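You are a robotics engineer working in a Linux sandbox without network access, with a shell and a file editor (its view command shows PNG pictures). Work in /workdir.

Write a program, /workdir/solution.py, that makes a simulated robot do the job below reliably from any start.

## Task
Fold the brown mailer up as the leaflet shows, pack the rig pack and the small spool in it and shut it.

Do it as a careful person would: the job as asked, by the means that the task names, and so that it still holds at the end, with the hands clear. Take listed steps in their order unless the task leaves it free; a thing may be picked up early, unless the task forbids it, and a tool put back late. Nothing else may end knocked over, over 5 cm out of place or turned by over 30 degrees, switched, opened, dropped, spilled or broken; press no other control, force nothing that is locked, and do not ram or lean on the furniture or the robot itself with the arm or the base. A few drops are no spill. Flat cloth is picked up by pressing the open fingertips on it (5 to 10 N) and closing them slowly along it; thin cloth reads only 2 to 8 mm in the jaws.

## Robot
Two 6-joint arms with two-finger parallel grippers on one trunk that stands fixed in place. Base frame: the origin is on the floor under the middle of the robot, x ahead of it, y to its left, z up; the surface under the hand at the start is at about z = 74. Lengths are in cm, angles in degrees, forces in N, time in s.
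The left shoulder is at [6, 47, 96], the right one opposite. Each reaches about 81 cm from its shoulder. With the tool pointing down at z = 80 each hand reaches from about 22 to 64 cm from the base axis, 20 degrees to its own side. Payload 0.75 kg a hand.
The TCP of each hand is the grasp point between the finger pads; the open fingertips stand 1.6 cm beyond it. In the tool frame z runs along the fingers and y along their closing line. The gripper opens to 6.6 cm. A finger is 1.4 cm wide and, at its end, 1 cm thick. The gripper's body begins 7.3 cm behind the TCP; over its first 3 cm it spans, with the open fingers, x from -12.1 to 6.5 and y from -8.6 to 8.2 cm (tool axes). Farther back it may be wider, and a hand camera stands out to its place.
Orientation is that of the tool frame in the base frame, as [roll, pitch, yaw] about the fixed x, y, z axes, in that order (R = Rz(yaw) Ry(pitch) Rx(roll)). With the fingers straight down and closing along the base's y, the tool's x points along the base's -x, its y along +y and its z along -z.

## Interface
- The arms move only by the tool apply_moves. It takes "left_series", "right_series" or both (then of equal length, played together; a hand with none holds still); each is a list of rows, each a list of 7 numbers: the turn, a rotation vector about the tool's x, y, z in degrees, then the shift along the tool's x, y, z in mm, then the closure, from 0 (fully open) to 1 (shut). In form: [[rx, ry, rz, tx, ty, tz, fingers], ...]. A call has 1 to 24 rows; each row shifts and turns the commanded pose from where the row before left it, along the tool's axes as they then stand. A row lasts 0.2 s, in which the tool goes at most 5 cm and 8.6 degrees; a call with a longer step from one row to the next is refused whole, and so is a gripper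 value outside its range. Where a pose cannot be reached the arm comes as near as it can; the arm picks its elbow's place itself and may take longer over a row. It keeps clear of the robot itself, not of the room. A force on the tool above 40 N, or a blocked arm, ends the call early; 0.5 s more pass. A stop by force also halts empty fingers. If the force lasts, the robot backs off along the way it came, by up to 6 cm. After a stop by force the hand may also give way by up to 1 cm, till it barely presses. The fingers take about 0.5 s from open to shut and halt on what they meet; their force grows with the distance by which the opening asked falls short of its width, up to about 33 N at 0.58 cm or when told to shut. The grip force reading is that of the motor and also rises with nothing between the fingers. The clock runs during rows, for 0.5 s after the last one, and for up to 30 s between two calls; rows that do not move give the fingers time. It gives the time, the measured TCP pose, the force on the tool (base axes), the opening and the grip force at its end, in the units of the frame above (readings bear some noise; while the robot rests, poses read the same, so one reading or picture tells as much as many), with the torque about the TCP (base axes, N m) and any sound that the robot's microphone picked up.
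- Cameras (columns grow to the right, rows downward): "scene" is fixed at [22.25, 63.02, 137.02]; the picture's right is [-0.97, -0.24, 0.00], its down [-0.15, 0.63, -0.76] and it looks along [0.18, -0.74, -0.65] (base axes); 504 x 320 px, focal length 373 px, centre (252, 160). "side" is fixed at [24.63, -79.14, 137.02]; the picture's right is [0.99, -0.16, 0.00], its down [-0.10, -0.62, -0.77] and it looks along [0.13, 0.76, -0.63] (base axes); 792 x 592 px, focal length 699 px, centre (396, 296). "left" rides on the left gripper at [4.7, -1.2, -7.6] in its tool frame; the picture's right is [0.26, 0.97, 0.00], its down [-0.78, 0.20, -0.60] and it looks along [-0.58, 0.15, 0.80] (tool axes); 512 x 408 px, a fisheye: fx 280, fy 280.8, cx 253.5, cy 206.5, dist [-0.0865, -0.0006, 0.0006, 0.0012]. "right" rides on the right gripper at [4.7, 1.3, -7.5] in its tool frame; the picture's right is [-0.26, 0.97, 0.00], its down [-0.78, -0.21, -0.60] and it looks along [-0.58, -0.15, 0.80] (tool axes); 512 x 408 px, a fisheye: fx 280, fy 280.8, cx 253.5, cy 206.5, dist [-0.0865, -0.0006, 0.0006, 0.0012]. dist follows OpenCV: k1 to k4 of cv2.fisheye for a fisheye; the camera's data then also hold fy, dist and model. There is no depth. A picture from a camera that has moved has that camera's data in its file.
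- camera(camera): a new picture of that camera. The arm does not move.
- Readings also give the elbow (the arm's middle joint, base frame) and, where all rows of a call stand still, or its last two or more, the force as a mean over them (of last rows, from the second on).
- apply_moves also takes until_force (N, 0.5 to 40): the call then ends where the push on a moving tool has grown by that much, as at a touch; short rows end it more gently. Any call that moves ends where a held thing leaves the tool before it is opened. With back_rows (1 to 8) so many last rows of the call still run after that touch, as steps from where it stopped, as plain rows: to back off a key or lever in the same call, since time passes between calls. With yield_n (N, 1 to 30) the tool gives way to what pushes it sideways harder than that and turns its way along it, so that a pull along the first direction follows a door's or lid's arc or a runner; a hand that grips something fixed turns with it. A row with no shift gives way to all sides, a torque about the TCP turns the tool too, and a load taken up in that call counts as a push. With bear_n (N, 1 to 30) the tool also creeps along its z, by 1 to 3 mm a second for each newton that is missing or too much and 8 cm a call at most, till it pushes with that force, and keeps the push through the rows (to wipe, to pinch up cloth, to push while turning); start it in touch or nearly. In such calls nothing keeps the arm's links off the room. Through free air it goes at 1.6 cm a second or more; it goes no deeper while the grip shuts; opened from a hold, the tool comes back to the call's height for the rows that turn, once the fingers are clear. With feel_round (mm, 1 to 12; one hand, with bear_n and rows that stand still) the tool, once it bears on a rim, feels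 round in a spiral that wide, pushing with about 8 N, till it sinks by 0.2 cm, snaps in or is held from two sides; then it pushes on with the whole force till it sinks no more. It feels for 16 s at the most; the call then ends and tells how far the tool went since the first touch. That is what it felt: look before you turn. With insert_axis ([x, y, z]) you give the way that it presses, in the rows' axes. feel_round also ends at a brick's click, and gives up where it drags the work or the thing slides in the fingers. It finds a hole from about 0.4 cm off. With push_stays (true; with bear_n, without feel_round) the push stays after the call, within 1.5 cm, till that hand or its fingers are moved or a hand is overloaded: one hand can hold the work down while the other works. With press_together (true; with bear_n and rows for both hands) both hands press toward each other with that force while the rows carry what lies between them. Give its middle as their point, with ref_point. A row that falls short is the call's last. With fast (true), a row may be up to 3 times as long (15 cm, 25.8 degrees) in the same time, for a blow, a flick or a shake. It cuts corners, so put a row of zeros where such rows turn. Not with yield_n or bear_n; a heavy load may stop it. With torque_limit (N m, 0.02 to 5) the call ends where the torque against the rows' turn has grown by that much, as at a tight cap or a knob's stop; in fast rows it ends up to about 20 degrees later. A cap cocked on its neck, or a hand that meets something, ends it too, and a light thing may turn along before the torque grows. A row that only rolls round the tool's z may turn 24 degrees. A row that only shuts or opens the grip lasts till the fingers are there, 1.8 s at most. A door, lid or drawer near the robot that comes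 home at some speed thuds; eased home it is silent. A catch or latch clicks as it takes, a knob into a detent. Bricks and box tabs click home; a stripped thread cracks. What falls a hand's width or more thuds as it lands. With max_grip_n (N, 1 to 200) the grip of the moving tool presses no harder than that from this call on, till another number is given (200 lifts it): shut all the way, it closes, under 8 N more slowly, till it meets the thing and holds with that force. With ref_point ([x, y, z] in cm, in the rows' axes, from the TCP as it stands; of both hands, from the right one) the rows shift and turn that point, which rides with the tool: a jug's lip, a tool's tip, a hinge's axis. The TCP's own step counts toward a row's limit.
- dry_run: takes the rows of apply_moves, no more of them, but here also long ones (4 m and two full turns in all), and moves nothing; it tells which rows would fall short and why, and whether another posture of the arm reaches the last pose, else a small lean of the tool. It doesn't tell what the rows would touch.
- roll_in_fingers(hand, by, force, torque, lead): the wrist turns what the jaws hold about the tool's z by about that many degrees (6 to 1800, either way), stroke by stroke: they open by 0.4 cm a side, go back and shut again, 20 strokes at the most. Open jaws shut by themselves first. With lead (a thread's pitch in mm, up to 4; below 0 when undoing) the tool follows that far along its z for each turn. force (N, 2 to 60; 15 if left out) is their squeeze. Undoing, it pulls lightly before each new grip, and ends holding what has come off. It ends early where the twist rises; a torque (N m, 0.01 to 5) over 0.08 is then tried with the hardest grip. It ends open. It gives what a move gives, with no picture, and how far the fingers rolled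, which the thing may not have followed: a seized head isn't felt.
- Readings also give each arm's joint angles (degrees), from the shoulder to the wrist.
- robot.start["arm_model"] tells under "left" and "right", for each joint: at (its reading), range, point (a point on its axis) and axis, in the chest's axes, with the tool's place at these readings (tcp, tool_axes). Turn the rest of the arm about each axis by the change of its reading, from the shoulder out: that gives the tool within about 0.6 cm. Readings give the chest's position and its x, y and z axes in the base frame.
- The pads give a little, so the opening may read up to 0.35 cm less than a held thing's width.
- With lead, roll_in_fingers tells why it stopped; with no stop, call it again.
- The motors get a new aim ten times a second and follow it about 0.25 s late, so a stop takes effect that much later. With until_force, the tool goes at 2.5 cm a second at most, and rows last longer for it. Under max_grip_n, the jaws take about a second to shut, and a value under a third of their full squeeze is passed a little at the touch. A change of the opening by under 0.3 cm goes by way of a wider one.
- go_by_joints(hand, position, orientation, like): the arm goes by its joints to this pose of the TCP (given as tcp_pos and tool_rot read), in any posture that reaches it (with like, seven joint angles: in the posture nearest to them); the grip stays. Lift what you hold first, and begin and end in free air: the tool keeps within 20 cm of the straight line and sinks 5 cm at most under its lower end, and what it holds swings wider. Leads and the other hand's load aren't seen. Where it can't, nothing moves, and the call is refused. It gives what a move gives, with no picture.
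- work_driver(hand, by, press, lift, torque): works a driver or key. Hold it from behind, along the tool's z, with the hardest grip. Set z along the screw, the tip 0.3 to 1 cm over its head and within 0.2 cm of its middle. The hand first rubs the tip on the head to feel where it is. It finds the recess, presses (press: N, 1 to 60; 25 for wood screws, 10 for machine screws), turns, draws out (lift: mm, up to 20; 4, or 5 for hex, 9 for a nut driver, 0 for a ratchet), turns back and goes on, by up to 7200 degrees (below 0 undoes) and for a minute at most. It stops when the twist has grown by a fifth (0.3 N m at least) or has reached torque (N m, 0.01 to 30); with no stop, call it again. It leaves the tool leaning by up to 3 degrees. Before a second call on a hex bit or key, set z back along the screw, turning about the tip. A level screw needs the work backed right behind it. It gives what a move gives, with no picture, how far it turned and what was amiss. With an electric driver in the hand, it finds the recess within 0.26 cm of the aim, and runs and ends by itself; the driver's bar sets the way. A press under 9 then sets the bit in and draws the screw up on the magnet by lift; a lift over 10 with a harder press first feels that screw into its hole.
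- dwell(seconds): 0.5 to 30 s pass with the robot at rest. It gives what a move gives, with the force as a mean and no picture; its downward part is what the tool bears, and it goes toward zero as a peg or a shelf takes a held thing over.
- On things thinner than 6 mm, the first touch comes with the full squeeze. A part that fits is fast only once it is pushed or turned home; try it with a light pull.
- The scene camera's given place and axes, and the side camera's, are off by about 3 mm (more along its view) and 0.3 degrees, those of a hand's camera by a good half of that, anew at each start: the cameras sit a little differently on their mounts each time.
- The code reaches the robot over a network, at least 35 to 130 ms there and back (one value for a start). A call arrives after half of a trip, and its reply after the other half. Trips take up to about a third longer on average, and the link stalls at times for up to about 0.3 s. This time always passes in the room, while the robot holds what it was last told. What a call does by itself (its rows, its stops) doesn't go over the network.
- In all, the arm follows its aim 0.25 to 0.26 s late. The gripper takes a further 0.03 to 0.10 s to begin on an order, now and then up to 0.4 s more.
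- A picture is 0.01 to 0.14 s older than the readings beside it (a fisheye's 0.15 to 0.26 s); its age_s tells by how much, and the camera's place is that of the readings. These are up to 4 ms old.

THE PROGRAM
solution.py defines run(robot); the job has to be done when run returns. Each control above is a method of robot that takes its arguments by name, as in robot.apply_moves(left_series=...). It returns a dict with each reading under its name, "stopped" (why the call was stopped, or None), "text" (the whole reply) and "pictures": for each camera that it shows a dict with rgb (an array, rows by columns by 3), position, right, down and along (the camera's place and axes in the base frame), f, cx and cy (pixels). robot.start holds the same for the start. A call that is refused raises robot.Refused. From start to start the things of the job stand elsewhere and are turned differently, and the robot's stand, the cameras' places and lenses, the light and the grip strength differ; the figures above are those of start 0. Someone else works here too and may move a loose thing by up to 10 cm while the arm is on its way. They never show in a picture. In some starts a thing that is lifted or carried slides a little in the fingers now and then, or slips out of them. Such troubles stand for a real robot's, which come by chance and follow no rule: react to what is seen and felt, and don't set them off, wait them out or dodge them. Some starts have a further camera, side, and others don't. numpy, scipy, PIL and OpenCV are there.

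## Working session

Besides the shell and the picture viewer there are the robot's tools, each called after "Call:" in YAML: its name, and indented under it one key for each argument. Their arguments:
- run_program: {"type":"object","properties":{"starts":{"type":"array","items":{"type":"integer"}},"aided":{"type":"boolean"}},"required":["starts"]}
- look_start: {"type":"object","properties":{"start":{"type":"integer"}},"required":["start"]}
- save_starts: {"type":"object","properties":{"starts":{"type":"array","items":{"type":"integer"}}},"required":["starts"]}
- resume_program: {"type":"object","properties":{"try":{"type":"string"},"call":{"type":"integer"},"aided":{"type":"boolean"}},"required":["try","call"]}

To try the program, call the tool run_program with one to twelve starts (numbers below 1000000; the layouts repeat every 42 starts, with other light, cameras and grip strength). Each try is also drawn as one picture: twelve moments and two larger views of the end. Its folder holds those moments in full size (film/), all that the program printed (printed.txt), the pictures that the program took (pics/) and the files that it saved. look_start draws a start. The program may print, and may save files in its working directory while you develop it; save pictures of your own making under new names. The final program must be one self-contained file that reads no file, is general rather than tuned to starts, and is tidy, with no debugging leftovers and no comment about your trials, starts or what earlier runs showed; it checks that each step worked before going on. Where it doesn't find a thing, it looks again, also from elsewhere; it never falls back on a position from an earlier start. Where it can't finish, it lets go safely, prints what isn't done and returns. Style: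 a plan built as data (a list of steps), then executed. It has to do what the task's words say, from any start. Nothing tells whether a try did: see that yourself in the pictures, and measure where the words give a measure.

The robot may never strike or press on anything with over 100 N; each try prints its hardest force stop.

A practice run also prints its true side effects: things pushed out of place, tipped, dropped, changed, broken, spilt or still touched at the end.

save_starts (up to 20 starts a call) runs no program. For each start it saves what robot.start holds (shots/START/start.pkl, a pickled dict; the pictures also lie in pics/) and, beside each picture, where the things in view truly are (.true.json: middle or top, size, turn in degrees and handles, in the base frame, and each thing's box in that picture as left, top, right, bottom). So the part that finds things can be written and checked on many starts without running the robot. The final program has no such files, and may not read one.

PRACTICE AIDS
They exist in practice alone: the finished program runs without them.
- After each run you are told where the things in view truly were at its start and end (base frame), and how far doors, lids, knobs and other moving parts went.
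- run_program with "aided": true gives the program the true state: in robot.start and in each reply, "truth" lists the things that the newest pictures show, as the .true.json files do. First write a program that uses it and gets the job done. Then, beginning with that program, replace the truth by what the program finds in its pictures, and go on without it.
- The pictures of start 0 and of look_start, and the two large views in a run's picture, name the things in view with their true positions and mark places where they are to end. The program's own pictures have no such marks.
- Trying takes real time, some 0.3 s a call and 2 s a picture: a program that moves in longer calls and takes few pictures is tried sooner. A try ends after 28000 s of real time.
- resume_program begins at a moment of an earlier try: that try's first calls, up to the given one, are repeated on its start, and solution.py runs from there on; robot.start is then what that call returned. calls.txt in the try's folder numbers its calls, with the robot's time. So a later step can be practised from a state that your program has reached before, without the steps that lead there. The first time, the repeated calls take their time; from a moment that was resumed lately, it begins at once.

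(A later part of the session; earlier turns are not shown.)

```bash
cd /workdir && cat parts/3_eyes.py
```

```text
# ---------------------------------------------------------------- seeing

COARSE = 4      # pixels to a cell of the coarse picture


def edge_samples(step=.6):
    """Points along the panels' edges: panel, place, direction, and the hinge that lies there."""
    samples = []
    for index, (name, points) in enumerate(OUTLINES.items()):
        near = [hinge for hinge, (parent, _, _) in HINGES.items() if name in (hinge, parent)]
        for a, b in zip(points, np.roll(points, -1, 0)):
            n = int(length(b - a) / step)
            for p in a + (b - a) * (np.arange(n)[:, None] + .5) / max(n, 1):
                in_notch = abs(p[0]) < 1.3 and p[1] < -10.9
                in_tab = abs(p[0]) > 20.9 and abs(p[1]) < 1.2
                hinges = [h for h in near if abs((p - HINGES[h][1]) @ HINGES[h][2]) < .01]
                if n > 1 and not in_notch and not in_tab:
                    samples.append((index, [*p, 0], [*unit(b - a), 0], PANELS.index((hinges or ['base'])[0])))
    return map(np.array, zip(*samples))


def turns_with(panel, hinge):
    return panel == hinge or panel != 'base' and turns_with(HINGES[panel][0], hinge)


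EDGE_PANEL, EDGE_POINT, EDGE_WAY, EDGE_HINGE = edge_samples()
TURNS_WITH = {hinge: np.array([turns_with(panel, hinge) for panel in PANELS]) for hinge in HINGES}


def robot_balls(arm):
    """Balls (x, y, z, radius) that cover an arm."""
    p, R = arm.pose(arm.q)
    finger = [(0, side * (arm.width / 2 + y), z, radius) for side in (-1, 1) for y, z, radius in
              ((.2, -.3, .6), (.4, -1.2, .9), (.6, -2.4, 1.3), (.9, -3.8, 1.8), (1.2, -5.6, 2.4), (1.3, -8, 2.6))]
    body = [(0, y, -10.5, 2.8) for y in (-6.5, -3.2, 0, 3.2, 6.5)] + [(0, 0, z, 4.2) for z in (-14, -18, -22)]
    balls = np.array(finger + body + [(5, 0, -10.5, 2.8), (-9.5, 0, -12.5, 3.6), (-5, 0, -14, 3)])
    _, points, _ = chain(arm.name, arm.q)
    links = np.vstack([forearm_points(arm, arm.q), np.linspace(points[1], points[2], 8)])
    return np.vstack([np.c_[balls[:, :3] @ R.T + p, balls[:, 3]], np.c_[links, np.full(len(links), 5.)]])


class Camera:
    """A camera's lens, the errors of its given place, and the table's colour as it sees it."""
    DOUBT = np.array([.4, .4, .4, .3, .3, .3])

    def __init__(self, picture, arm=None):
        self.arm, self.errors = arm, arm.errors if arm else np.zeros(6)
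        self.centre = np.array([picture['cx'], picture['cy']])
        self.focal = np.array([picture['f'], picture.get('fy', picture['f'])])
        self.bend = picture['dist'] if picture.get('model') == 'fisheye' else None
        self.table, self.table_share = None, -1
        self.height, self.width = picture['rgb'].shape[:2]
        cells = np.stack(np.meshgrid(np.arange(self.width // COARSE), np.arange(self.height // COARSE)), -1)
        self.rays = self.rays_at(cells * COARSE + (COARSE - 1) / 2).astype(np.float32)

    def radius(self, angle):
        if self.bend is None:
            return np.tan(np.minimum(angle, 1.4))
        return angle * np.polyval([*self.bend[::-1], 1], angle**2)

    def pixels(self, points):
        off = length(points[..., :2]) + 1e-9
        radius = self.radius(np.minimum(np.arctan2(off, points[..., 2]), 1.7))
        return self.centre + self.focal * points[..., :2] * (radius / off)[..., None]

    def rays_at(self, pixels):
        flat, angles = (pixels - self.centre) / self.focal, np.linspace(0, 1.4, 400)
        angle = np.interp(length(flat), self.radius(angles), angles)[..., None]
        return np.concatenate([unit(flat) * np.sin(angle), np.cos(angle)], -1)


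@dataclass
class Place:
    """Where a camera is. Its errors are reckoned as a shift and a turn about the pivot."""
    position: np.ndarray
    axes: np.ndarray
    pivot: np.ndarray

    def carried(self, R, shift):
        return Place(R @ self.position + shift, R @ self.axes, R @ self.pivot + shift)

    def off(self, offset):
        R = turn(offset[3:])
        return self.carried(R, self.pivot - R @ self.pivot + offset[:3])

    def offset_to(self, other):
        R = other.axes @ self.axes.T
        return np.r_[other.position + R @ (self.pivot - self.position) - self.pivot, turn_of(R)]


class View:
    """One picture, sorted into card, background and robot."""

    def __init__(self, picture, camera, arms):
        self.camera, self.q = camera, camera.arm and camera.arm.q
        self.given = Place(np.array(picture['position']), np.array([picture[k] for k in ('right', 'down', 'along')]).T,
                           np.array(picture['position']))
        self.place = self.reckoned(camera.errors)
        self.rgb = cv2.GaussianBlur(picture['rgb'].astype(np.float32), (0, 0), .8)
        balls = np.vstack([robot_balls(arm) for arm in arms])
        toward = balls[:, :3] - self.place.position
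        nearness = np.sqrt(np.maximum(length(toward)**2 - balls[:, 3]**2, 1))
        ahead = length(toward) > balls[:, 3] + .5
        self.hidden = (self.rays() @ (toward / nearness[:, None])[ahead].T.astype(np.float32) > 1).any(-1)
        self.coarse = cv2.resize(self.rgb, self.hidden.shape[::-1], interpolation=cv2.INTER_AREA)
        self.note_table()
        self.brown, self.light = self.tones(self.rgb)
        brown, light = self.tones(self.coarse)
        self.evidence = np.where(brown > .07, 1, -(light > -.55).astype(np.float32)) * ~self.hidden

    def reckoned(self, errors):
        """The camera's place, if these are the errors of its arm or mount."""
        arm = self.camera.arm
        if not arm:
            return replace(self.given.off(errors), pivot=np.array([36, 14, TABLE]))
        (p0, R0), (p1, R1) = arm.pose(self.q, np.zeros(12)), arm.pose(self.q, errors)
        R = R1 @ R0.T
        return replace(self.given.carried(R, p1 - R @ p0 + R1 @ errors[9:]), pivot=p1)

    def rays(self):
        return self.camera.rays @ self.place.axes.T.astype(np.float32)

    def landing(self, rays, z=TABLE):
        return self.place.position + rays * ((z - self.place.position[2]) / np.minimum(rays[..., 2:], -1e-3))

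    def pixels(self, points):
        return self.camera.pixels((points - self.place.position) @ self.place.axes)

    def coarse_at(self, image, points, outside=0):
        cells = (self.pixels(points) - (COARSE - 1) / 2) / COARSE
        return ndimage.map_coordinates(image, [cells[..., 1], cells[..., 0]], order=1, cval=outside)

    def note_table(self):
        x, y, _ = np.moveaxis(self.landing(self.rays()), -1, 0)
        colours = self.coarse[(abs(x - 42) < 17) & (abs(y - 8) < 32) & ~self.hidden]
        if len(colours) < 50:
            colours = self.coarse.reshape(-1, 3)
        colours = colours[colours.sum(1) >= .5 * np.percentile(colours.sum(1), 70)]
        warmth = (colours[:, 0] - colours[:, 2]) / (colours.sum(1) + 1)
        table = colours[abs(warmth - np.percentile(warmth, 15)) < .03]
        if len(table) > self.camera.table_share:
            self.camera.table, self.camera.table_share = np.median(table, 0), len(table)

    def tones(self, rgb):
        """Brownness and log brightness, both 0 on the table."""
        rgb = rgb / self.camera.table
        total = rgb.sum(-1)
        return (rgb[..., 0] - rgb[..., 2]) / (total + .15), np.log(total / 3 + .03)

    def edges(self, box, reach):
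        """Look for the mailer's visible edges within reach of where they should be."""
        R, shift = box.frames
        folded = np.array([name == 'base' or abs(box[name]) > 25 for name in PANELS])[EDGE_HINGE]
        panel, flat, flat_way = EDGE_PANEL[folded], EDGE_POINT[folded], EDGE_WAY[folded]
        place = lambda vectors: np.einsum('nij,nj->ni', R[panel], vectors)
        way, eye = place(flat_way), self.place.position
        out = unit(np.cross(way, place(flat) + shift[panel] - eye))
        out *= np.sign((out * np.cross(way, R[panel, :, 2])).sum(1))[:, None]
        flat = flat + EZ * CARD / 2 * np.sign((out * R[panel, :, 2]).sum(1))[:, None]
        points = place(flat) + shift[panel]

        eye_flat = np.einsum('pi,pij->pj', eye - shift, R)[:, None]
        covered, backed = False, False
        for off in (-.15, .3):
            seen = (points + off * out - shift[:, None]) @ R
            part = eye_flat[..., 2] / (eye_flat[..., 2] - seen[..., 2] + 1e-9)
            hit = (part > 0) & (beyond(eye_flat + part[..., None] * (seen - eye_flat)) < .05)
            hit[panel, np.arange(len(panel))] = False
            covered, backed = covered | (hit & (part < 1) & (abs(seen[..., 2]) > .2)).any(0), hit.any(0)
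        clear = self.coarse_at(self.hidden.astype(np.float32), points, 1) < .3
        keep = clear & ~covered & (length(np.cross(way, unit(points - eye))) > .25)
        panel, flat, points, way, out, backed = (a[keep] for a in (panel, flat, points, way, out, backed))

        pixel = self.pixels(points)
        along, across = ((self.pixels(points + .05 * v) - pixel) / .05 for v in (way, out))
        across -= unit(along) * (across * unit(along)).sum(1)[:, None]
        scale = length(across)
        span = np.maximum(reach, 2.5 / scale)
        steps = np.arange(-23, 24) * np.maximum(span / 20, .5 / scale)[:, None]
        spots = pixel[:, None] + steps[..., None] * across[:, None] + np.array([-.2, 0, .2])[:, None, None, None] * along[:, None]
        brown, light = (ndimage.map_coordinates(image, [spots[..., 1], spots[..., 0]], order=1, cval=none).mean(0)
                        for image, none in ((self.brown, 0), (self.light, -3)))
        steps, inner, outer = steps[:, 3:-3], np.s_[:, :-6], np.s_[:, 6:]
        rim = (brown[inner] - brown[outer]) / .06 * (light[outer] > -.6) * (brown[outer] < .09)
        fold = np.minimum(abs(light[inner] - light[outer]) / .1, 4) * (np.minimum(brown[inner], brown[outer]) > .04)
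        strength = np.where(backed[:, None], fold, rim) * (abs(steps) <= span[:, None])
        best = (strength * (1 - .4 * (steps / span[:, None])**2)).argmax(1)[:, None]
        peak = np.take_along_axis(strength, best, 1)
        weight = np.maximum(strength - .6 * peak, 0) * (abs(np.arange(41) - best) <= 5) + 1e-9
        miss = (weight * steps).sum(1) / weight.sum(1)
        dark = (light[:, 17:30].min(1) < -.6) & (brown[:, 17:30].min(1) < .03)
        normal = unit(np.cross(way, points + miss[:, None] * out - eye)) @ self.place.axes
        spread = np.hypot(.6 / scale, np.where(backed, .12, .05))
        return Edges(panel, flat, normal, spread, miss, peak[:, 0] > 1, backed, dark)


@dataclass
class Edges:
    panel: np.ndarray
    flat: np.ndarray        # the sample's place in the flat blank
    normal: np.ndarray      # of the plane through the camera in which the edge was found
    spread: np.ndarray
    miss: np.ndarray
    found: np.ndarray
    backed: np.ndarray      # there is card behind it
    dark: np.ndarray        # too dark to tell

    def tally(self):
        """Points for the edges that are where they should be, and the count of those that are and aren't."""
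        right = self.found & (abs(self.miss) < 2.2 * self.spread)
        wrong = ~right & ~self.dark
        rim = ~self.backed
        return np.array([np.where(rim, right - 1. * wrong, .6 * right - .3 * wrong).sum(),
                         (right & rim).sum(), (wrong & rim).sum()])


@dataclass
class Fit:
    box: Box
    places: list
    spread: np.ndarray
    score: float
    right: int
    wrong: int

    @property
    def good(self):
        return self.right > 25 and self.right > 1.5 * self.wrong


POSE = ['x', 'y', 'yaw']


def changed(box, names, change):
    change = dict(zip(names, change))
    return Box(box.pose + [change.pop(name, 0) for name in POSE],
               {**box.angles, **{name: box[name] + by for name, by in change.items()}})


def slopes(box, names, panel, points):
    """How points of the mailer move with each of the named quantities."""
    out, local = [], (points - box.origin) @ box.R
    for name in names:
        if name in HINGES:
            parent, at, (dx, dy) = HINGES[name]
            axis = np.radians(box.panel(parent)[0] @ [dy, -dx, 0])
            out.append(np.cross(axis, points - box.on(parent, *at)) * TURNS_WITH[name][panel, None])
        else:
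            near = changed(box, [name], [.01])
            out.append((local @ near.R.T + near.origin - points) / .01)
    return np.reshape(out, (len(names), len(points), 3))


def fit(box, views, doubt, view_doubts, reaches):
    """Bring the mailer's edges onto those in the views. The doubts tell what may change, and how far."""
    names, places = list(doubt), [view.place for view in views]
    prior = 1 / np.concatenate([list(doubt.values()), *view_doubts])**2
    x, now = np.zeros(len(prior)), box
    blocks = [slice(len(names) + 6 * i, len(names) + 6 * i + 6) for i in range(len(views))]
    for reach in reaches:
        found = [view.edges(now, reach) for view in views]
        for _ in range(3):
            information, pull, (R, shift) = np.diag(prior), -prior * x, now.frames
            for view, edges, block in zip(views, found, blocks):
                points = np.einsum('nij,nj->ni', R[edges.panel], edges.flat) + shift[edges.panel]
                normal = edges.normal @ view.place.axes.T
                miss = (normal * (points - view.place.position)).sum(1)
                J = np.zeros((len(miss), len(x)))
                J[:, :len(names)] = (slopes(now, names, edges.panel, points) * normal).sum(-1).T
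                J[:, block] = -np.c_[normal, np.radians(np.cross(points - view.place.pivot, normal))]
                spread = np.maximum(edges.spread, reach / 7)
                weight = .3 * edges.found / spread**2 / (1 + (miss / spread / 1.8)**2)
                information, pull = information + J.T * weight @ J, pull - J.T @ (weight * miss)
            x += np.linalg.solve(information, pull)
            now = changed(box, names, x)
            for view, place, block in zip(views, places, blocks):
                view.place = place.off(x[block])
    tally = sum(view.edges(now, .45).tally() for view in views)
    result = Fit(now, [view.place for view in views], np.linalg.inv(information), tally[0] - prior @ x**2 / 2, *tally[1:])
    for view, place in zip(views, places):
        view.place = place
    return result


def search(box, views, span, swing, count=3):
    """The poses near the given one at which the mailer best covers brown and only brown."""
    flat = Box((0, 0, 0), box.angles)
    R, shift = flat.frames
    inward = np.cross(EZ, EDGE_WAY)
    inside, around = ((np.einsum('nij,nj->ni', R[EDGE_PANEL], EDGE_POINT + off * inward) + shift[EDGE_PANEL])[::5]
                      for off in (1, -2))
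    around = around[(around[:, 2] < TABLE + .5) & (np.array([flat.distance(p[None]) for p in around]) > 1.5)]
    points, sign = np.vstack([inside, around]), np.r_[np.ones(len(inside)), -np.ones(len(around))]
    points = points - TABLE * EZ
    reach, layers = span + 29, np.arange(int(points[:, 2].max()) + 2)
    steps = np.arange(-reach, reach + 1)
    grid = np.stack(np.meshgrid(box.pose[0] + steps, box.pose[1] + steps, TABLE + layers, indexing='ij'), -1)
    evidence = np.lib.stride_tricks.sliding_window_view(sum(view.coarse_at(view.evidence, grid) for view in views),
                                                        (2 * span + 1,) * 2, (0, 1))
    yaws = box.pose[2] + np.arange(-swing, swing + .1, 4)
    cells = [np.rint(points @ turn(EZ * yaw).T + [29, 29, 0]).astype(int) for yaw in yaws]
    scores = np.array([np.tensordot(sign, evidence[tuple(cell.T)], 1) for cell in cells])
    peaks = np.argwhere(scores == ndimage.maximum_filter(scores, 7))
    best = sorted(peaks, key=lambda i: -scores[tuple(i)])[:count]
    return [box.moved([box.pose[0] + x - span, box.pose[1] + y - span, yaws[yaw]]) for yaw, x, y in best]


class Eyes:
    """The cameras, their calibration on the flat blank, and the looks at the mailer."""

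    def __init__(self, rig):
        self.rig, self.shots = rig, []
        self.cameras = {name: Camera(picture, rig.arms.get(name)) for name, picture in rig.robot.start['pictures'].items()}
        self.fixed = [name for name in self.cameras if name not in rig.arms]

    def view(self, name, picture=None):
        return View(picture or self.rig.picture(name), self.cameras[name], self.rig.arms.values())

    def forget(self):
        self.shots.clear()
        for camera in self.cameras.values():
            camera.errors[:] = 0

    @staticmethod
    def settle(views):
        for view in views:
            view.place = view.reckoned(view.camera.errors)

    @staticmethod
    def find_blank(views):
        doubts = [[1.5, 1.5, 1, 4, 4, 4] if view.camera.arm else [.5, .5, .5, .3, .3, .3] for view in views]
        fits = [fit(box, views, dict(x=3, y=3, yaw=6), doubts, (3, 2, 1.2, .7, .4))
                for box in search(Box((38, 15, -90)), views, 21, 180)]
        return max(fits, key=lambda found: found.score)

    def sight(self, view, blank):
        """Note where the flat blank says that this view's camera is."""
        fits, reckoned = [], view.place
        for seen in [blank] + (search(blank, [view], 6, 12, 1) if view.camera.arm else []):
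            R = blank.R @ seen.R.T
            view.place = reckoned.carried(R, blank.origin - R @ seen.origin)
            doubt = [3, 3, 3, 8, 8, 8] if view.camera.arm else [2, 2, .5, .4, .4, 2]
            fits.append(fit(blank, [view], {}, [doubt], (2.5, 1.8, 1.2, .7, .4, .3)))
        best = max(fits, key=lambda found: found.score)
        view.place = best.places[0] if best.good else reckoned
        if best.good:
            self.shots.append((view, best.places[0].carried(blank.R.T, -blank.R.T @ blank.origin), best.spread))
        return best.good

    def calibrate(self, blank, cameras):
        """Fit the cameras' and arms' errors to the sightings; with several cameras also the blank's pose."""
        errors = [camera.errors for camera in cameras]
        doubt = np.concatenate([[3, 3, 5] if len(cameras) > 1 else [1e-3] * 3] + [(c.arm or c).DOUBT for c in cameras])
        ends = np.cumsum([3] + [len(e) for e in errors])
        shots = [(view, seen, cameras.index(view.camera), np.linalg.inv(np.linalg.cholesky(
            spread + np.diag([.1] * 3 + [.3] * 3 if view.camera.arm else [.03] * 6)**2)))
            for view, seen, spread in self.shots if view.camera in cameras]

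        def misses(x):
            box, parts = Box(blank.pose + x[:3]), np.split(x, ends)[1:]
            return np.concatenate([weight @ view.reckoned(parts[i]).offset_to(seen.carried(box.R, box.origin))
                                   for view, seen, i, weight in shots] + [x / doubt])
        x = least_squares(misses, np.concatenate([NOTHING] + errors), loss='soft_l1', f_scale=2, x_scale=doubt, ftol=1e-4).x
        for own, part in zip(errors, np.split(x, ends)[1:]):
            own[:] = part
        return Box(blank.pose + x[:3])

    @staticmethod
    def best_of(states, views, doubt):
        """The state that fits best. The first one is the expected one and gets a head start."""
        doubts = [[.2, .2, .2, .5, .5, .5] if view.camera.arm else [.15] * 6 for view in views]
        first = fit(states[0], views, doubt, doubts, (1.6, 1, .6, .4))
        first.score += 4
        others = [fit(state.moved(first.box.pose if first.good else state.pose), views, doubt, doubts, (1, .6, .4))
                  for state in states[1:]]
        return max([first] + others, key=lambda found: found.score)


class Table:
    """What stands on the table: the boards, which are low, and the leaflet, which leans away."""
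    CORNER, CELL, CELLS = np.array([10., -50]), .5, (160, 220)

    def __init__(self, views, blank):
        cells = np.moveaxis(np.indices(self.CELLS), 0, -1) * self.CELL + self.CORNER
        points = np.dstack([cells, np.full(self.CELLS, TABLE)])
        bare, wood = np.zeros(self.CELLS), np.zeros(self.CELLS)
        for view in views:
            eye = view.place.position
            past_stand = eye[0] + (cells[..., 0] - eye[0]) * (eye[2] - 84) / (eye[2] - TABLE) > 19
            steep = -unit(points - eye)[..., 2]
            weight = (view.coarse_at(view.hidden.astype(np.float32), points, 1) < .1) * past_stand * steep**2 * (steep > .3)
            pixels = view.pixels(points).astype(np.float32)
            brown, light = (cv2.remap(image, pixels, None, cv2.INTER_LINEAR) for image in (view.brown, view.light))
            plain = (abs(brown) < .035) & (abs(light + .08) < .37)
            bare += weight * np.where(plain, 1.5, -1. * (light > -.45))
            wood += weight * np.where(brown > .07, 1, -1. * (light > -.45))
        under = beyond(((points.reshape(-1, 3) - blank.origin) @ blank.R)[None]).min(0).reshape(self.CELLS) < 1.2
        free = self.opened(~self.opened(~(bare > 0) & ~under, 1.5), 2.5)
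        boards = np.zeros(self.CELLS, np.uint8)
        labels, count = ndimage.label(self.opened((wood > 0) & ~under, 1))
        for piece in (labels == i + 1 for i in range(count)):
            hull = cv2.fillConvexPoly(np.zeros_like(boards), cv2.convexHull(cv2.findNonZero(piece.astype(np.uint8))), 1)
            if piece.sum() > 60 and cells[piece][:, 0].mean() < 65 and free[abs(self.away(hull) - 2.5) < 1].mean() > .3:
                boards |= hull
        ahead = cells - blank.pose[:2]
        leaflet = ~free & (self.away(boards) > 1) & (ahead[..., 0] > np.maximum(12, .8 * abs(ahead[..., 1])))
        self.to_board, self.to_leaflet = self.away(boards), self.away(self.opened(leaflet, 5))
        self.to_edge = self.away(~free & (self.to_board > 2))

    def away(self, mask):
        return ndimage.distance_transform_edt(mask == 0) * self.CELL if mask.any() else np.full(self.CELLS, 99.)

    def opened(self, mask, width):
        return self.away(self.away(~mask) > width / 2) <= width / 2

    def at(self, grid, points):
        i, j = np.clip(np.rint((points[..., :2] - self.CORNER) / self.CELL).astype(int), 0, np.array(self.CELLS) - 1).T
        return grid[i, j].T

    def room(self, points, boards=2.7):
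        """The least distance from the points to the leaflet and to what lies on the boards."""
        height = points[:, 2] - TABLE
        return min((self.at(self.to_leaflet, points) + .25 * height - .5).min(),
                   np.maximum(self.at(self.to_board, points) - .5, height - boards).min())

    def room_to_lie(self, rim):
        """The same for the mailer, whose base also has to stay on the table."""
        return min(self.room(rim), off_stand(rim), self.at(self.to_edge, rim[:16]).min())
```

```bash
cd /workdir && cat parts/4_moves.py parts/7_plan.py harness.py solution.py last.sh build.sh fake.py
```

```text
# ---------------------------------------------------------------- getting there

@dataclass
class Grip:
    """A hold on the mailer, with the hand's pose for any state of it."""
    name: str
    pose: callable
    gap: float = 2.8
    back: float = 7


class Hands:
    """Keeps track of the mailer, picks the variant of a move that leaves most room, and gets there."""

    def __init__(self, robot):
        self.rig = Rig(robot)
        self.eyes = Eyes(self.rig)
        self.left, self.right = self.rig.arms['left'], self.rig.arms['right']
        self.go, self.wait = self.rig.go, self.rig.wait
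        self.box, self.table, self.grips = Box((38, 15, -90)), None, {}

    def other(self, arm):
        return self.right if arm is self.left else self.left

    def obstacle(self, arm):
        return cKDTree(hand_points(*arm.pose(arm.want), arm.gap)[::2]), cKDTree(forearm_points(arm, arm.want))

    def room(self, arm, q, gap, box, obstacle, touch=-1, but=()):
        """The least distance from the arm to anything, and to what."""
        p, R = arm.pose(q)
        hand, whole, forearm = hand_points(p, R, gap, touch), hand_points(p, R, gap), forearm_points(arm, q)
        as_read = hand_points(*arm.pose(q, np.zeros(12)), gap) if off_stand(whole) < 4 else whole
        apart = min(tree.query(points, distance_upper_bound=14)[0].min() - 1.5 - 3.5 * (i + j)
                    for i, tree in enumerate(obstacle) for j, points in enumerate((hand[::2], forearm)))
        return min((box.distance(hand, but), 'the mailer'), (apart, 'the other arm'),
                   ((hand if touch > 2 else whole)[:, 2].min() - TABLE, 'the table'),
                   (min(off_stand(whole), off_stand(as_read)), 'the stand'),
                   (self.table.room(hand if 'boards' in but else whole) if self.table else 9, 'the things around'))

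    @staticmethod
    def postures(arm, ways, flip):
        out = [None]
        for way in ways:
            q = arm.posture(way.p, way.R, out[-1])
            if q is None:
                return None
            out.append(flipped(q + arm.errors[:6]) - arm.errors[:6] if flip and len(out) == 1 else q)
        return np.array(out[1:])

    def choose(self, arm, plan, keys, but=(), enough=1.5):
        """The room that the best variant leaves, what limits it, its key, and its first way and posture."""
        obstacle, variants, best = self.obstacle(self.other(arm)), [], (-99, 'the joints', None, None, None)
        for key in keys:
            ways = list(arm.filled(sum(plan(*key), [])))
            for Q in (self.postures(arm, ways, flip) for flip in (False, True)):
                if Q is not None and leeway(Q) > 0:
                    variants.append((min(leeway(Q) / 5, enough), abs(Q[0] - arm.want)[3:].sum() / 2000, key, ways, Q))
        for bound, detour, key, ways, Q in sorted(variants, key=lambda variant: variant[1] - variant[0]):
            least = bound, 'the joints'
            for way, q in zip(ways, Q):
                if least[0] - detour <= best[0]:
                    break
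                least = min(least, self.room(arm, q, way.gap, way.box or self.box, obstacle, way.touch, but))
            if least[0] - detour > best[0]:
                best = least[0] - detour, least[1], key, ways[0], Q[0]
        return best

    def approach(self, arm, plan, keys, but=(), enough=1.5):
        room, limit, key, way, q = self.choose(arm, plan, keys, but, enough)
        if room < -.4:
            raise Stuck(f'the {arm.name} arm has no room for {limit}')
        self.travel(arm, q, way.gap)
        return key

    def begin(self, arm, plan, keys, but=(), enough=1.5):
        """Go to the start of a move and look again. Gives its key and its parts, planned from that look."""
        keys = list(keys)
        self.let_go(arm)
        for _ in range(3):
            before, key = self.box, self.approach(arm, plan, keys, but, enough)
            self.look()
            if self.box.apart(before) < 2:
                return key, plan(*key)
        raise Stuck('the mailer does not stay in its place')

    def travel(self, arm, q, gap=None):
        """Go to a posture, over the mailer as high as need be."""
        gap = arm.gap if gap is None else gap
        obstacle, routes = self.obstacle(self.other(arm)), []
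        room = lambda posture, opening: self.room(arm, posture, opening, self.box, obstacle)[0]
        ends = (arm.want, room(arm.want, arm.gap)), (q, room(q, gap))
        wanted = lambda posture: min(2, *(there - .3 + abs(posture - end).max() / 10 for end, there in ends))
        for rise in (0, 4, 9, 15, 22, 30):
            stops = [arm.want, arm.higher(arm.want, rise), arm.higher(q, rise), q]
            legs = [np.linspace(a, b, int(max(abs(b - a) * [2, 2, 2, 1, 1, 1]) / 7) + 2)[1:]
                    for a, b in zip(stops, stops[1:])]
            routes.append((min(room(posture, opening) - wanted(posture)
                               for leg, opening in zip(legs, (arm.gap, max(gap, arm.gap), gap)) for posture in leg), legs))
            if routes[-1][0] >= 0:
                break
        slack, legs = max(routes, key=lambda route: route[0])
        if slack < -1.5:
            raise Stuck(f'the {arm.name} arm finds no free way')
        if (np.vstack(legs)[:, 4] * np.sign(arm.want[4])).min() < 15:
            for leg in legs:
                self.hop(arm, leg[-1])
            legs = [], [q], [q]
        rows = [(posture, opening, NOTHING) for leg, opening in zip(legs, (arm.gap, gap, gap)) for posture in leg]
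        self.rig.play({arm: rows}, free=True)

    def hop(self, arm, q, splits=2):
        if abs(q - arm.want).max() < .1:
            return
        try:
            self.rig.jump(arm, q)
        except self.rig.robot.Refused:
            if not splits:
                raise Stuck(f'the {arm.name} arm cannot change its posture') from None
            self.hop(arm, (arm.want + q) / 2, splits - 1)
            self.hop(arm, q, splits - 1)

    def park(self, arm):
        self.let_go(arm)
        q = arm.posture(np.array([41, -MIRROR[arm.name] * 40, 102.]), frame(-EZ, EY))
        if abs(q - arm.want).max() > 1:
            self.travel(arm, q)

    def holds(self, name):
        return any(grip.name == name and .05 < arm.width < 1.6 for arm, grip in self.grips.items())

    def lead(self, arm, *states, push=None):
        """Take the held mailer through these states."""
        self.go(arm, *[Way(*self.grips[arm].pose(state), push=NOTHING) for state in self.box.toward(*states)],
                *[Way(push=-push * EZ, rows=2)] if push else [])
        self.box = states[-1]

    def let_go(self, arm):
        """Set down and release what the hand holds, and draw it back."""
        if arm not in self.grips:
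            return
        grip = self.grips[arm]
        if self.holds(grip.name) and abs(self.box['tip']) > 2:
            self.lead(arm, self.box.folded(lift=0, tip=0, rock=0))
        del self.grips[arm]
        self.box = self.box.folded(lift=0, tip=0, rock=0)
        p, R = arm.pose(arm.want)
        self.go(arm, Way(push=NOTHING, rows=2), Way(gap=grip.gap, rows=3), Way(p - grip.back * R[:, 2]), sliding=True)

    def back_off(self, arm):
        """After a move that failed: open a hand that isn't holding the mailer, and draw it back."""
        if arm in self.grips:
            self.rig.jump(arm, arm.want)
            return self.let_go(arm)
        self.rig.jump(arm, arm.higher(arm.q, .4))
        p, R = arm.pose(arm.want)
        if self.box.distance(hand_points(p, R, arm.width)) < 2:
            gap = min(arm.width + 1.2, OPEN) if arm.width > .15 else 0
            self.go(arm, Way(gap=gap, rows=3), sliding=True)
            self.rig.jump(arm, arm.higher(arm.want, 7))

    def cameras_near(self):
        arms = [arm for arm in (self.left, self.right) if length(arm.pose(arm.q)[0] - self.box.at(0, 4, 4)) < 36]
        return self.eyes.fixed + [arm.name for arm in arms]

    def look(self, *others, **ranges):
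        """Fit the mailer to new pictures. It may also be in one of the other states,
        and a hinge may stand anywhere within its range."""
        box = self.box
        doubt = {'x': 1, 'y': 1, 'yaw': 3, **{name: 3 for name in HINGES if box[name]}, **dict.fromkeys(ranges, 8)}
        states = [box, *others] + [box.folded(**{name: angle}) for name, (low, high) in ranges.items()
                                   for angle in np.arange(low, high + 1, 14) if abs(angle - box[name]) > 7]
        self.box = self.observe(states, doubt)

    def observe(self, states, doubt):
        views = [self.eyes.view(name) for name in self.cameras_near()]
        found = self.eyes.best_of(states, views, doubt)
        if not found.good:
            raise Stuck('the mailer is not where it should be')
        return found.box

    def station(self, ideal, *states):
        """The pose nearest to the ideal one at which the mailer, in these states, is clear of everything."""
        rims = np.vstack([state.moved(NOTHING).rim() for state in states])
        shifts = np.array(list(product(np.arange(-8, 8.1), np.arange(-8, 12.1), np.arange(-20, 21, 4))))
        costs, best = length(shifts * [1, .8, .2]), (np.inf, None)
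        for cost, pose in sorted(zip(costs, shifts + ideal), key=lambda pair: pair[0]):
            if cost > best[0]:
                break
            room = self.table.room_to_lie(rims @ turn(EZ * pose[2]).T + [*pose[:2], 0])
            best = min(best, (cost + 6 * max(1.5 - room, 0), pose), key=lambda pair: pair[0])
        return best[1]

# ---------------------------------------------------------------- the plan

@dataclass
class Step:
    """What to do, how to tell that it is done, and how often to try."""
    act: callable
    done: callable
    args: tuple = ()
    tries: int = 2


@dataclass
class Stage:
    """Steps that are begun again from the first when one of them fails. The last one is the stage's aim."""
    name: str
    steps: list
    rounds: int = 3


def past(name, angle):
    return lambda job: (job.box[name] - angle) * np.sign(angle) >= 0


def either(*tests):
    return lambda job: any(test(job) for test in tests)


def holding(name):
    return lambda job: job.holds(name)


def near(station, within):
    return lambda job: job.is_at(station, within)


def side_steps(side):
    return [Step(Job.close_side, past('outer' + side, 82), (side,), 1),
            Step(Job.seat, lambda job: side in job.seated, (side,))]


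PLAN = [
    Stage('finding the blank', [Step(Job.survey, lambda job: job.table is not None, tries=4)], 1),
    Stage('raising an ear as a handle', [
        Step(Job.drag, near(FOLDING, 6), tries=6),
        Step(Job.ratchet, past('back_earL', 36), ('back_earL', 7.6), 6)]),
    Stage('folding the front wall up', [
        Step(Job.carry, near(FOLDING, 3)),
        Step(Job.ratchet, past('front', 26), ('front', 3), 7),
        Step(Job.crease_front, past('front', 78))], 4),
    Stage('folding the back wall up', [
        Step(Job.carry, near(FOLDING, 3)),
        Step(Job.raise_back, past('back', 55))]),
    Stage('closing the left side', [
        Step(Job.hold_back, holding('back')),
        Step(Job.recline, past('lid', -25)),
        Step(Job.fold_ear, past('back_earL', 72), ('back_earL',)),
        Step(Job.fold_ear, past('front_earL', 72), ('front_earL',)),
        Step(Job.right_front, past('front', 84)),
        *side_steps('L')]),
    Stage('closing the right side', [
        Step(Job.tip_up, holding('wall')),
        Step(Job.fold_ear, past('back_earR', 72), ('back_earR',)),
        Step(Job.fold_ear, past('front_earR', 72), ('front_earR',)),
        *side_steps('R')]),
    *[Stage('packing the ' + item.name, [Step(Job.pack, lambda job, name=item.name: name in job.packed, (item,))], 4)
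      for item in (PACK, SPOOL)],
    Stage('folding the left wing and the tuck flap', [
        Step(Job.hold_lid, holding('lid')),
        Step(Job.fold_wing, past('wingL', 84), ('L', 156)),
        Step(Job.fold_tuck, past('tuck', 45))]),
    Stage('folding the right wing', [
        Step(Job.hold_tuck, holding('tuck')),
        Step(Job.fold_wing, past('wingR', 85), ('R', 176))]),
    Stage('shutting the lid', [
        Step(Job.tuck_in, past('lid', 62), tries=1),
        Step(Job.press_lid, past('lid', 85))]),
]


def recover(job, why):
    print(f'Trying again: {why}.')
    for arm in (job.left, job.right):
        try:
            job.back_off(arm)
        except (Stuck, job.rig.robot.Refused):
            job.grips.pop(arm, None)
    try:
        job.look()
    except Stuck:
        pass


def take(job, step):
    """Try a step till it is done."""
    for job.attempt in range(step.tries):
        if step.done(job):
            break
        held = bool(job.grips)
        try:
            step.act(job, *step.args)
        except (Stuck, job.rig.robot.Refused) as why:
            recover(job, why)
            if held:
                return False
    return step.done(job)


def complete(job, stage):
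    for _ in range(stage.rounds):
        if stage.steps[-1].done(job) or all(take(job, step) for step in stage.steps):
            return True
    return False


def run(robot):
    job = Job(robot)
    for index, stage in enumerate(PLAN):
        if not complete(job, stage):
            print('Not done: ' + ', '.join(later.name for later in PLAN[index:]) + '.')
            break
    for arm in (job.left, job.right):
        job.park(arm)
"development only: runs mailer.py with logging, checkpoints and (optionally) the truth in place of vision"
import sys,os,time,pickle,copy,traceback
sys.path.insert(0,'/workdir')
import mailer
from mailer import *
np.set_printoptions(precision=1,suppress=True,linewidth=200)
NAMES={'front wall':'front','back wall':'back','lid':'lid','tuck flap':'tuck'}
for w,s in(('left','L'),('right','R')):
    NAMES.update({f'{w} front ear':'front_ear'+s,f'{w} back ear':'back_ear'+s,f'{w} lid wing':'wing'+s,f'{w} outer wall':'outer'+s,f'{w} wall top':'top'+s,f'{w} inner wall':'inner'+s})
short=lambda n:n.replace('front_ear','fe').replace('back_ear','be').replace('outer','o').replace('inner','i').replace('top','t').replace('wing','w')
def log(*a):
    with open('log.txt','a') as f: print(*a,file=f)
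class Proxy:
    def __init__(s,robot,calls=0):
        s.robot,s.start,s.Refused,s.calls,s.truth,s.time,s.pics=robot,robot.start,robot.Refused,calls,{},0,[]; s.note(robot.start); s.wait=0; s.peak=0
    def note(s,r):
        for t in r.get('truth') or []: s.truth[t['name']]=dict(t,call=s.calls)
        s.time=r.get('time',s.time)
    shown={}
    def trace(s,r,kw):
        h='left' if 'left_series' in kw else 'right'; b=s.job.box; A={NAMES[t['name'][13:]]:t['now'] for t in r.get('truth') or [] if 'now' in t and t['name'][13:] in NAMES}
        new={k:v for k,v in A.items() if abs(v-s.shown.get(k,0))>2}; s.shown={**s.shown,**new}
        log('    ~%s w%.1f/%.0f'%(h[0],r[h+'_grip_width'],r[h+'_finger_force']),'F%d,%d,%d'%tuple(np.array(r[h+'_ft_force'])@b.R),' '.join(f'{short(k)}={v:.0f}' for k,v in new.items()))
    def __getattr__(s,name):
        def call(**kw):
            t=time.time(); s.calls+=1
            try: r=getattr(s.robot,name)(**kw)
            except s.Refused as e: log('    refused',name,str(e)[:110]); raise
            s.wait+=time.time()-t; s.note(r)
            if name=='camera': s.pics.append((s.calls,kw['camera']))
            if r.get('stopped'): log('    stop',s.calls,re.sub('stopped in |the force on the tool passed its limit at |\\(the readings.*','',str(r['stopped']))[:70])
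            if TRACE and name=='apply_moves' and (r['left_finger_force']>2 or abs(r['left_ft_force'][2])>5 or 'right_series' in kw) and s.job.key.split()[0] in TRACE: s.trace(r,kw)
            for m in re.findall('heard[^\n]*',r['text']): log('    ',s.calls,m[:40])
            return r
        return call
class DevJob(Job):
    use_truth=True; offset=NOTHING; last=NOTHING; shown={}; key=''
    def true_box(s,base,since):
        T={k:t for k,t in s.rig.robot.truth.items() if t['call']>=since}
        if 'brown mailer' not in T: return None,{}
        m=T['brown mailer']; A={NAMES[k[13:]]:t['now'] for k,t in T.items() if 'now' in t and k[13:] in NAMES}
        s.tilt=m['tilt']
        return Box(s.offset+[*m['centre'][:2],m['yaw']],{**base.angles,**{k:v for k,v in A.items() if abs(v)>1.5 or base[k]}}),A
    def choose(s,arm,*a,**k):
        r=super().choose(arm,*a,**k); log('   ',','.join('%.3g'%v for v in np.hstack(r[2])) if r[2] else '','' if r[0]>1.2 else '%.1f %s'%(r[0],r[1][4:])); return r
    def observe(s,states,doubt):
        rb=s.rig.robot; since=rb.calls+1; rb.pics=[]; t0=time.process_time()
        state=dict(states=[(b.pose,b.angles) for b in states],doubt=doubt,arms=copy.deepcopy(s.rig.arms),grips=[g.name for g in s.grips.values()],step=s.key,
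                   cameras={n:(c.errors.copy(),c.table,c.table_share) for n,c in s.eyes.cameras.items()})
        try: seen=super().observe(states,doubt); err=None
        except Stuck as e: seen,err=None,e
        true,A=s.true_box(states[0],since)
        pickle.dump(dict(state,pics=rb.pics,true=true and (true.pose,true.angles),known=A),open('look_%03d.pkl'%since,'wb'))
        ref=true or seen
        if ref:
            new={k:v for k,v in ref.angles.items() if abs(v-s.shown.get(k,0))>2.5}; s.shown={**s.shown,**new}
            off='' if not true else 'LOST' if seen is None else (str(seen.pose-true.pose) if seen.apart(true)>.5 else '')+' '.join(f'{short(k)}{seen[k]-v:+.0f}' for k,v in A.items() if abs(seen[k]-v)>5)
            moved=abs(ref.pose-s.last)@[1,1,.3]>.9; s.last=ref.pose if moved else s.last
            if new or off or moved: log('    @%d'%since,'%.1f,%.1f,%.0f'%tuple(ref.pose) if moved else '',' '.join(f'{short(k)}={v:.0f}' for k,v in new.items()),('TILT%d'%s.tilt if true and s.tilt else ''),'<'+off+'>' if off else '')
        if s.use_truth and true: return true
        if err: raise err
        return seen
    def find_item(s,item,near=None):
        rb=s.rig.robot; rb.pics=[]
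        if near is None: s.travel(s.right,s.right.posture(np.array([38,-18,96.]),frame(-EZ,EY)),OPEN)
        for c in s.eyes.fixed+['right']: s.rig.picture(c)
        t=rb.truth[item.name]; place=np.array([*t['centre'],t['yaw']]); log('    item',place)
        pickle.dump(dict(arms=copy.deepcopy(s.rig.arms),pics=rb.pics,truth=rb.truth,box=(s.box.pose,s.box.angles),near=near,item=item.name,cameras={n:(c.errors.copy(),c.table,c.table_share) for n,c in s.eyes.cameras.items()}),open('item_%03d.pkl'%rb.calls,'wb'))
        return place
    def save(s,name):
        rb=s.rig.robot; s.rig.robot=None; shots=s.eyes.shots; s.eyes.shots=[]; grips=s.grips; s.grips={}
        try:
            if not grips: pickle.dump(s,open(name,'wb'))
        finally: s.rig.robot=rb; s.eyes.shots=shots; s.grips=grips
def wrap_steps():
    for i,stage in enumerate(PLAN):
        for step in stage.steps:
            def act(job,*args,inner=step.act,i=i):
                rb=job.rig.robot; job.key=inner.__name__+''.join(' '+str(getattr(a,'name',a)) for a in args[:1]); job.stage=i
                log(f'{job.key} c{rb.calls}'); job.save('ck_%03d.pkl'%rb.calls)
                try: inner(job,*args)
                except Stuck as e: log('    STUCK','' if str(e).startswith('stopped') else e); raise
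            step.act=act
T0=time.time(); TRACE=[]; mailer.print=lambda *a:None
def go(robot,truth=True,stop=99,resume=None,first=None,trace=()):
    wrap_steps()
    if resume:
        job=pickle.load(open(resume,'rb')); job.rig.robot=Proxy(robot,int(resume[-7:-4])); first=job.stage if first is None else first
    else: job=DevJob(Proxy(robot)); first=0
    job.use_truth=truth; rb=job.rig.robot; rb.job=job; TRACE.extend(trace)
    try:
        for i,stage in list(enumerate(PLAN))[first:stop]:
            if not complete(job,stage): log('FAILED',stage.name); print('FAILED',stage.name); break
        else: log('ALL DONE')
        job.stage=i+1; job.save('ck_%03d.pkl'%rb.calls); log(f'end call {rb.calls} t={rb.time:.0f} real={time.time()-T0:.0f}/{rb.wait:.0f}')
        if stop==99:
            for arm in(job.left,job.right): job.park(arm)
    except Exception: log(traceback.format_exc()); print('CRASH')
    return job
def survey_report(job):
    m=job.rig.robot.truth.get('brown mailer')
    if m: job.offset=(job.box.pose-[*m['centre'][:2],m['yaw']])*[1,1,0]; log('    blank off',job.offset)
    for n,c in job.eyes.cameras.items():
        res=[v.reckoned(c.errors).offset_to(seen.carried(job.box.R,job.box.origin)) for v,seen,_ in job.eyes.shots if v.camera is c]
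        log('   ',n,len(res),c.errors,'rms',np.sqrt(np.mean(np.square(res),0)).round(2).tolist() if res else '')
    t=job.table; img=np.dstack([t.to_leaflet==0,t.to_edge>0,t.to_board==0]).astype(np.uint8)*200
    for pose,col in((job.box.pose,(255,255,255)),(job.station(FOLDING,job.box),(0,0,0))):
        for p in job.box.moved(pose).rim(): i,k=np.rint((p[:2]-t.CORNER)/t.CELL).astype(int); img[np.clip(i,0,159),np.clip(k,0,219)]=col
    cv2.imwrite('table.png',img[::-1,::-1])
_survey=Job.survey
def survey(job): _survey(job); survey_report(job)
PLAN[0].steps[0].act=survey
import sys; sys.path.insert(0,'/workdir')
from harness import *
def run(robot):
    for st in PLAN: st.rounds=1
    go(robot,trace=['ratchet'])
#!/bin/bash
# last.sh [start] [from-line-pattern]: log of the newest try
d=$(ls -d /workdir/runs/*_start${1:-*} | tail -1); echo $d; sed -n "/${2:-.}/,\$p" $d/log.txt | sed 's/\[ */[/; s/  */ /g' | awk '/^[a-zA-Z]/{printf "\n%s",$0;next}{printf " ;%s",$0}' | cut -c1-${3:-420}; echo
#!/bin/bash
cd /workdir; cat parts/[0-9]_*.py > mailer.py
"kinematic stand-in: runs the plan with ideal outcomes, to check reach and room"
import sys,pickle,time; sys.path[:0]=['/workdir','/workdir/tools']
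import harness; from harness import *
from common import load
OUT=[]
class Rb:
    class Refused(Exception): pass
class FakeRig(Rig):
    rows_n=holding=0
    def play(s,paths,squeeze=200,**kw):
        for a,p in paths.items():
            a.want,a.gap,a.push=p[-1]; a.q=a.want.copy(); a.width=max(s.holding or .3,a.gap+(1.1 if squeeze<20 else 0)); s.holding=s.holding if a.gap>0 else 0; s.rows_n+=len(p)
    def jump(s,a,q): a.want=q; a.q=q.copy()
    def wait(s,t): pass
mailer.Rig=FakeRig
class FakeJob(Job):
    def observe(s,states,doubt): return states[0]
    def choose(s,arm,*a,**k):
        r=super().choose(arm,*a,**k); OUT.append((s.key,r[0],r[1][4:],r[2],s.box.pose)); return r
    def find_item(s,item,near=None): s.rig.holding=item.width; return s.items[item.name]
class Open:
    def room(s,p): return 9
    room_to_lie=lambda s,r:9
def make(start,table=None):
    d,T=load(start); rb=Rb(); rb.start=d; j=FakeJob(rb); m=T['brown mailer']; j.box=Box([*m['centre'][:2],m['yaw']]); j.table=table or Open(); j.key=''
    j.items={n:np.array([*T[n]['centre'],T[n]['yaw']]) for n in('rig pack','small spool')}
    j.park(j.right); return j
def dry(j,first=1,last=99):
    for stage in PLAN[first:last]:
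        for step in stage.steps:
            j.key=step.act.__name__+''.join(' '+str(getattr(a,'name',a)) for a in step.args[:1])
            for j.attempt in range(step.tries):
                if step.done(j): break
                try: step.act(j,*step.args)
                except Stuck as e: return f'{j.key}: {e} at {j.box.pose}'
            if not step.done(j): return f'{j.key} not done'
if __name__=='__main__':
    j=make(int(sys.argv[1])); t=time.time(); print(dry(j),time.time()-t,j.rig.rows_n)
    for o in OUT: print(o[0],'%.1f'%o[1],o[2],str(o[3]).replace('np.float64',''),o[4])
```

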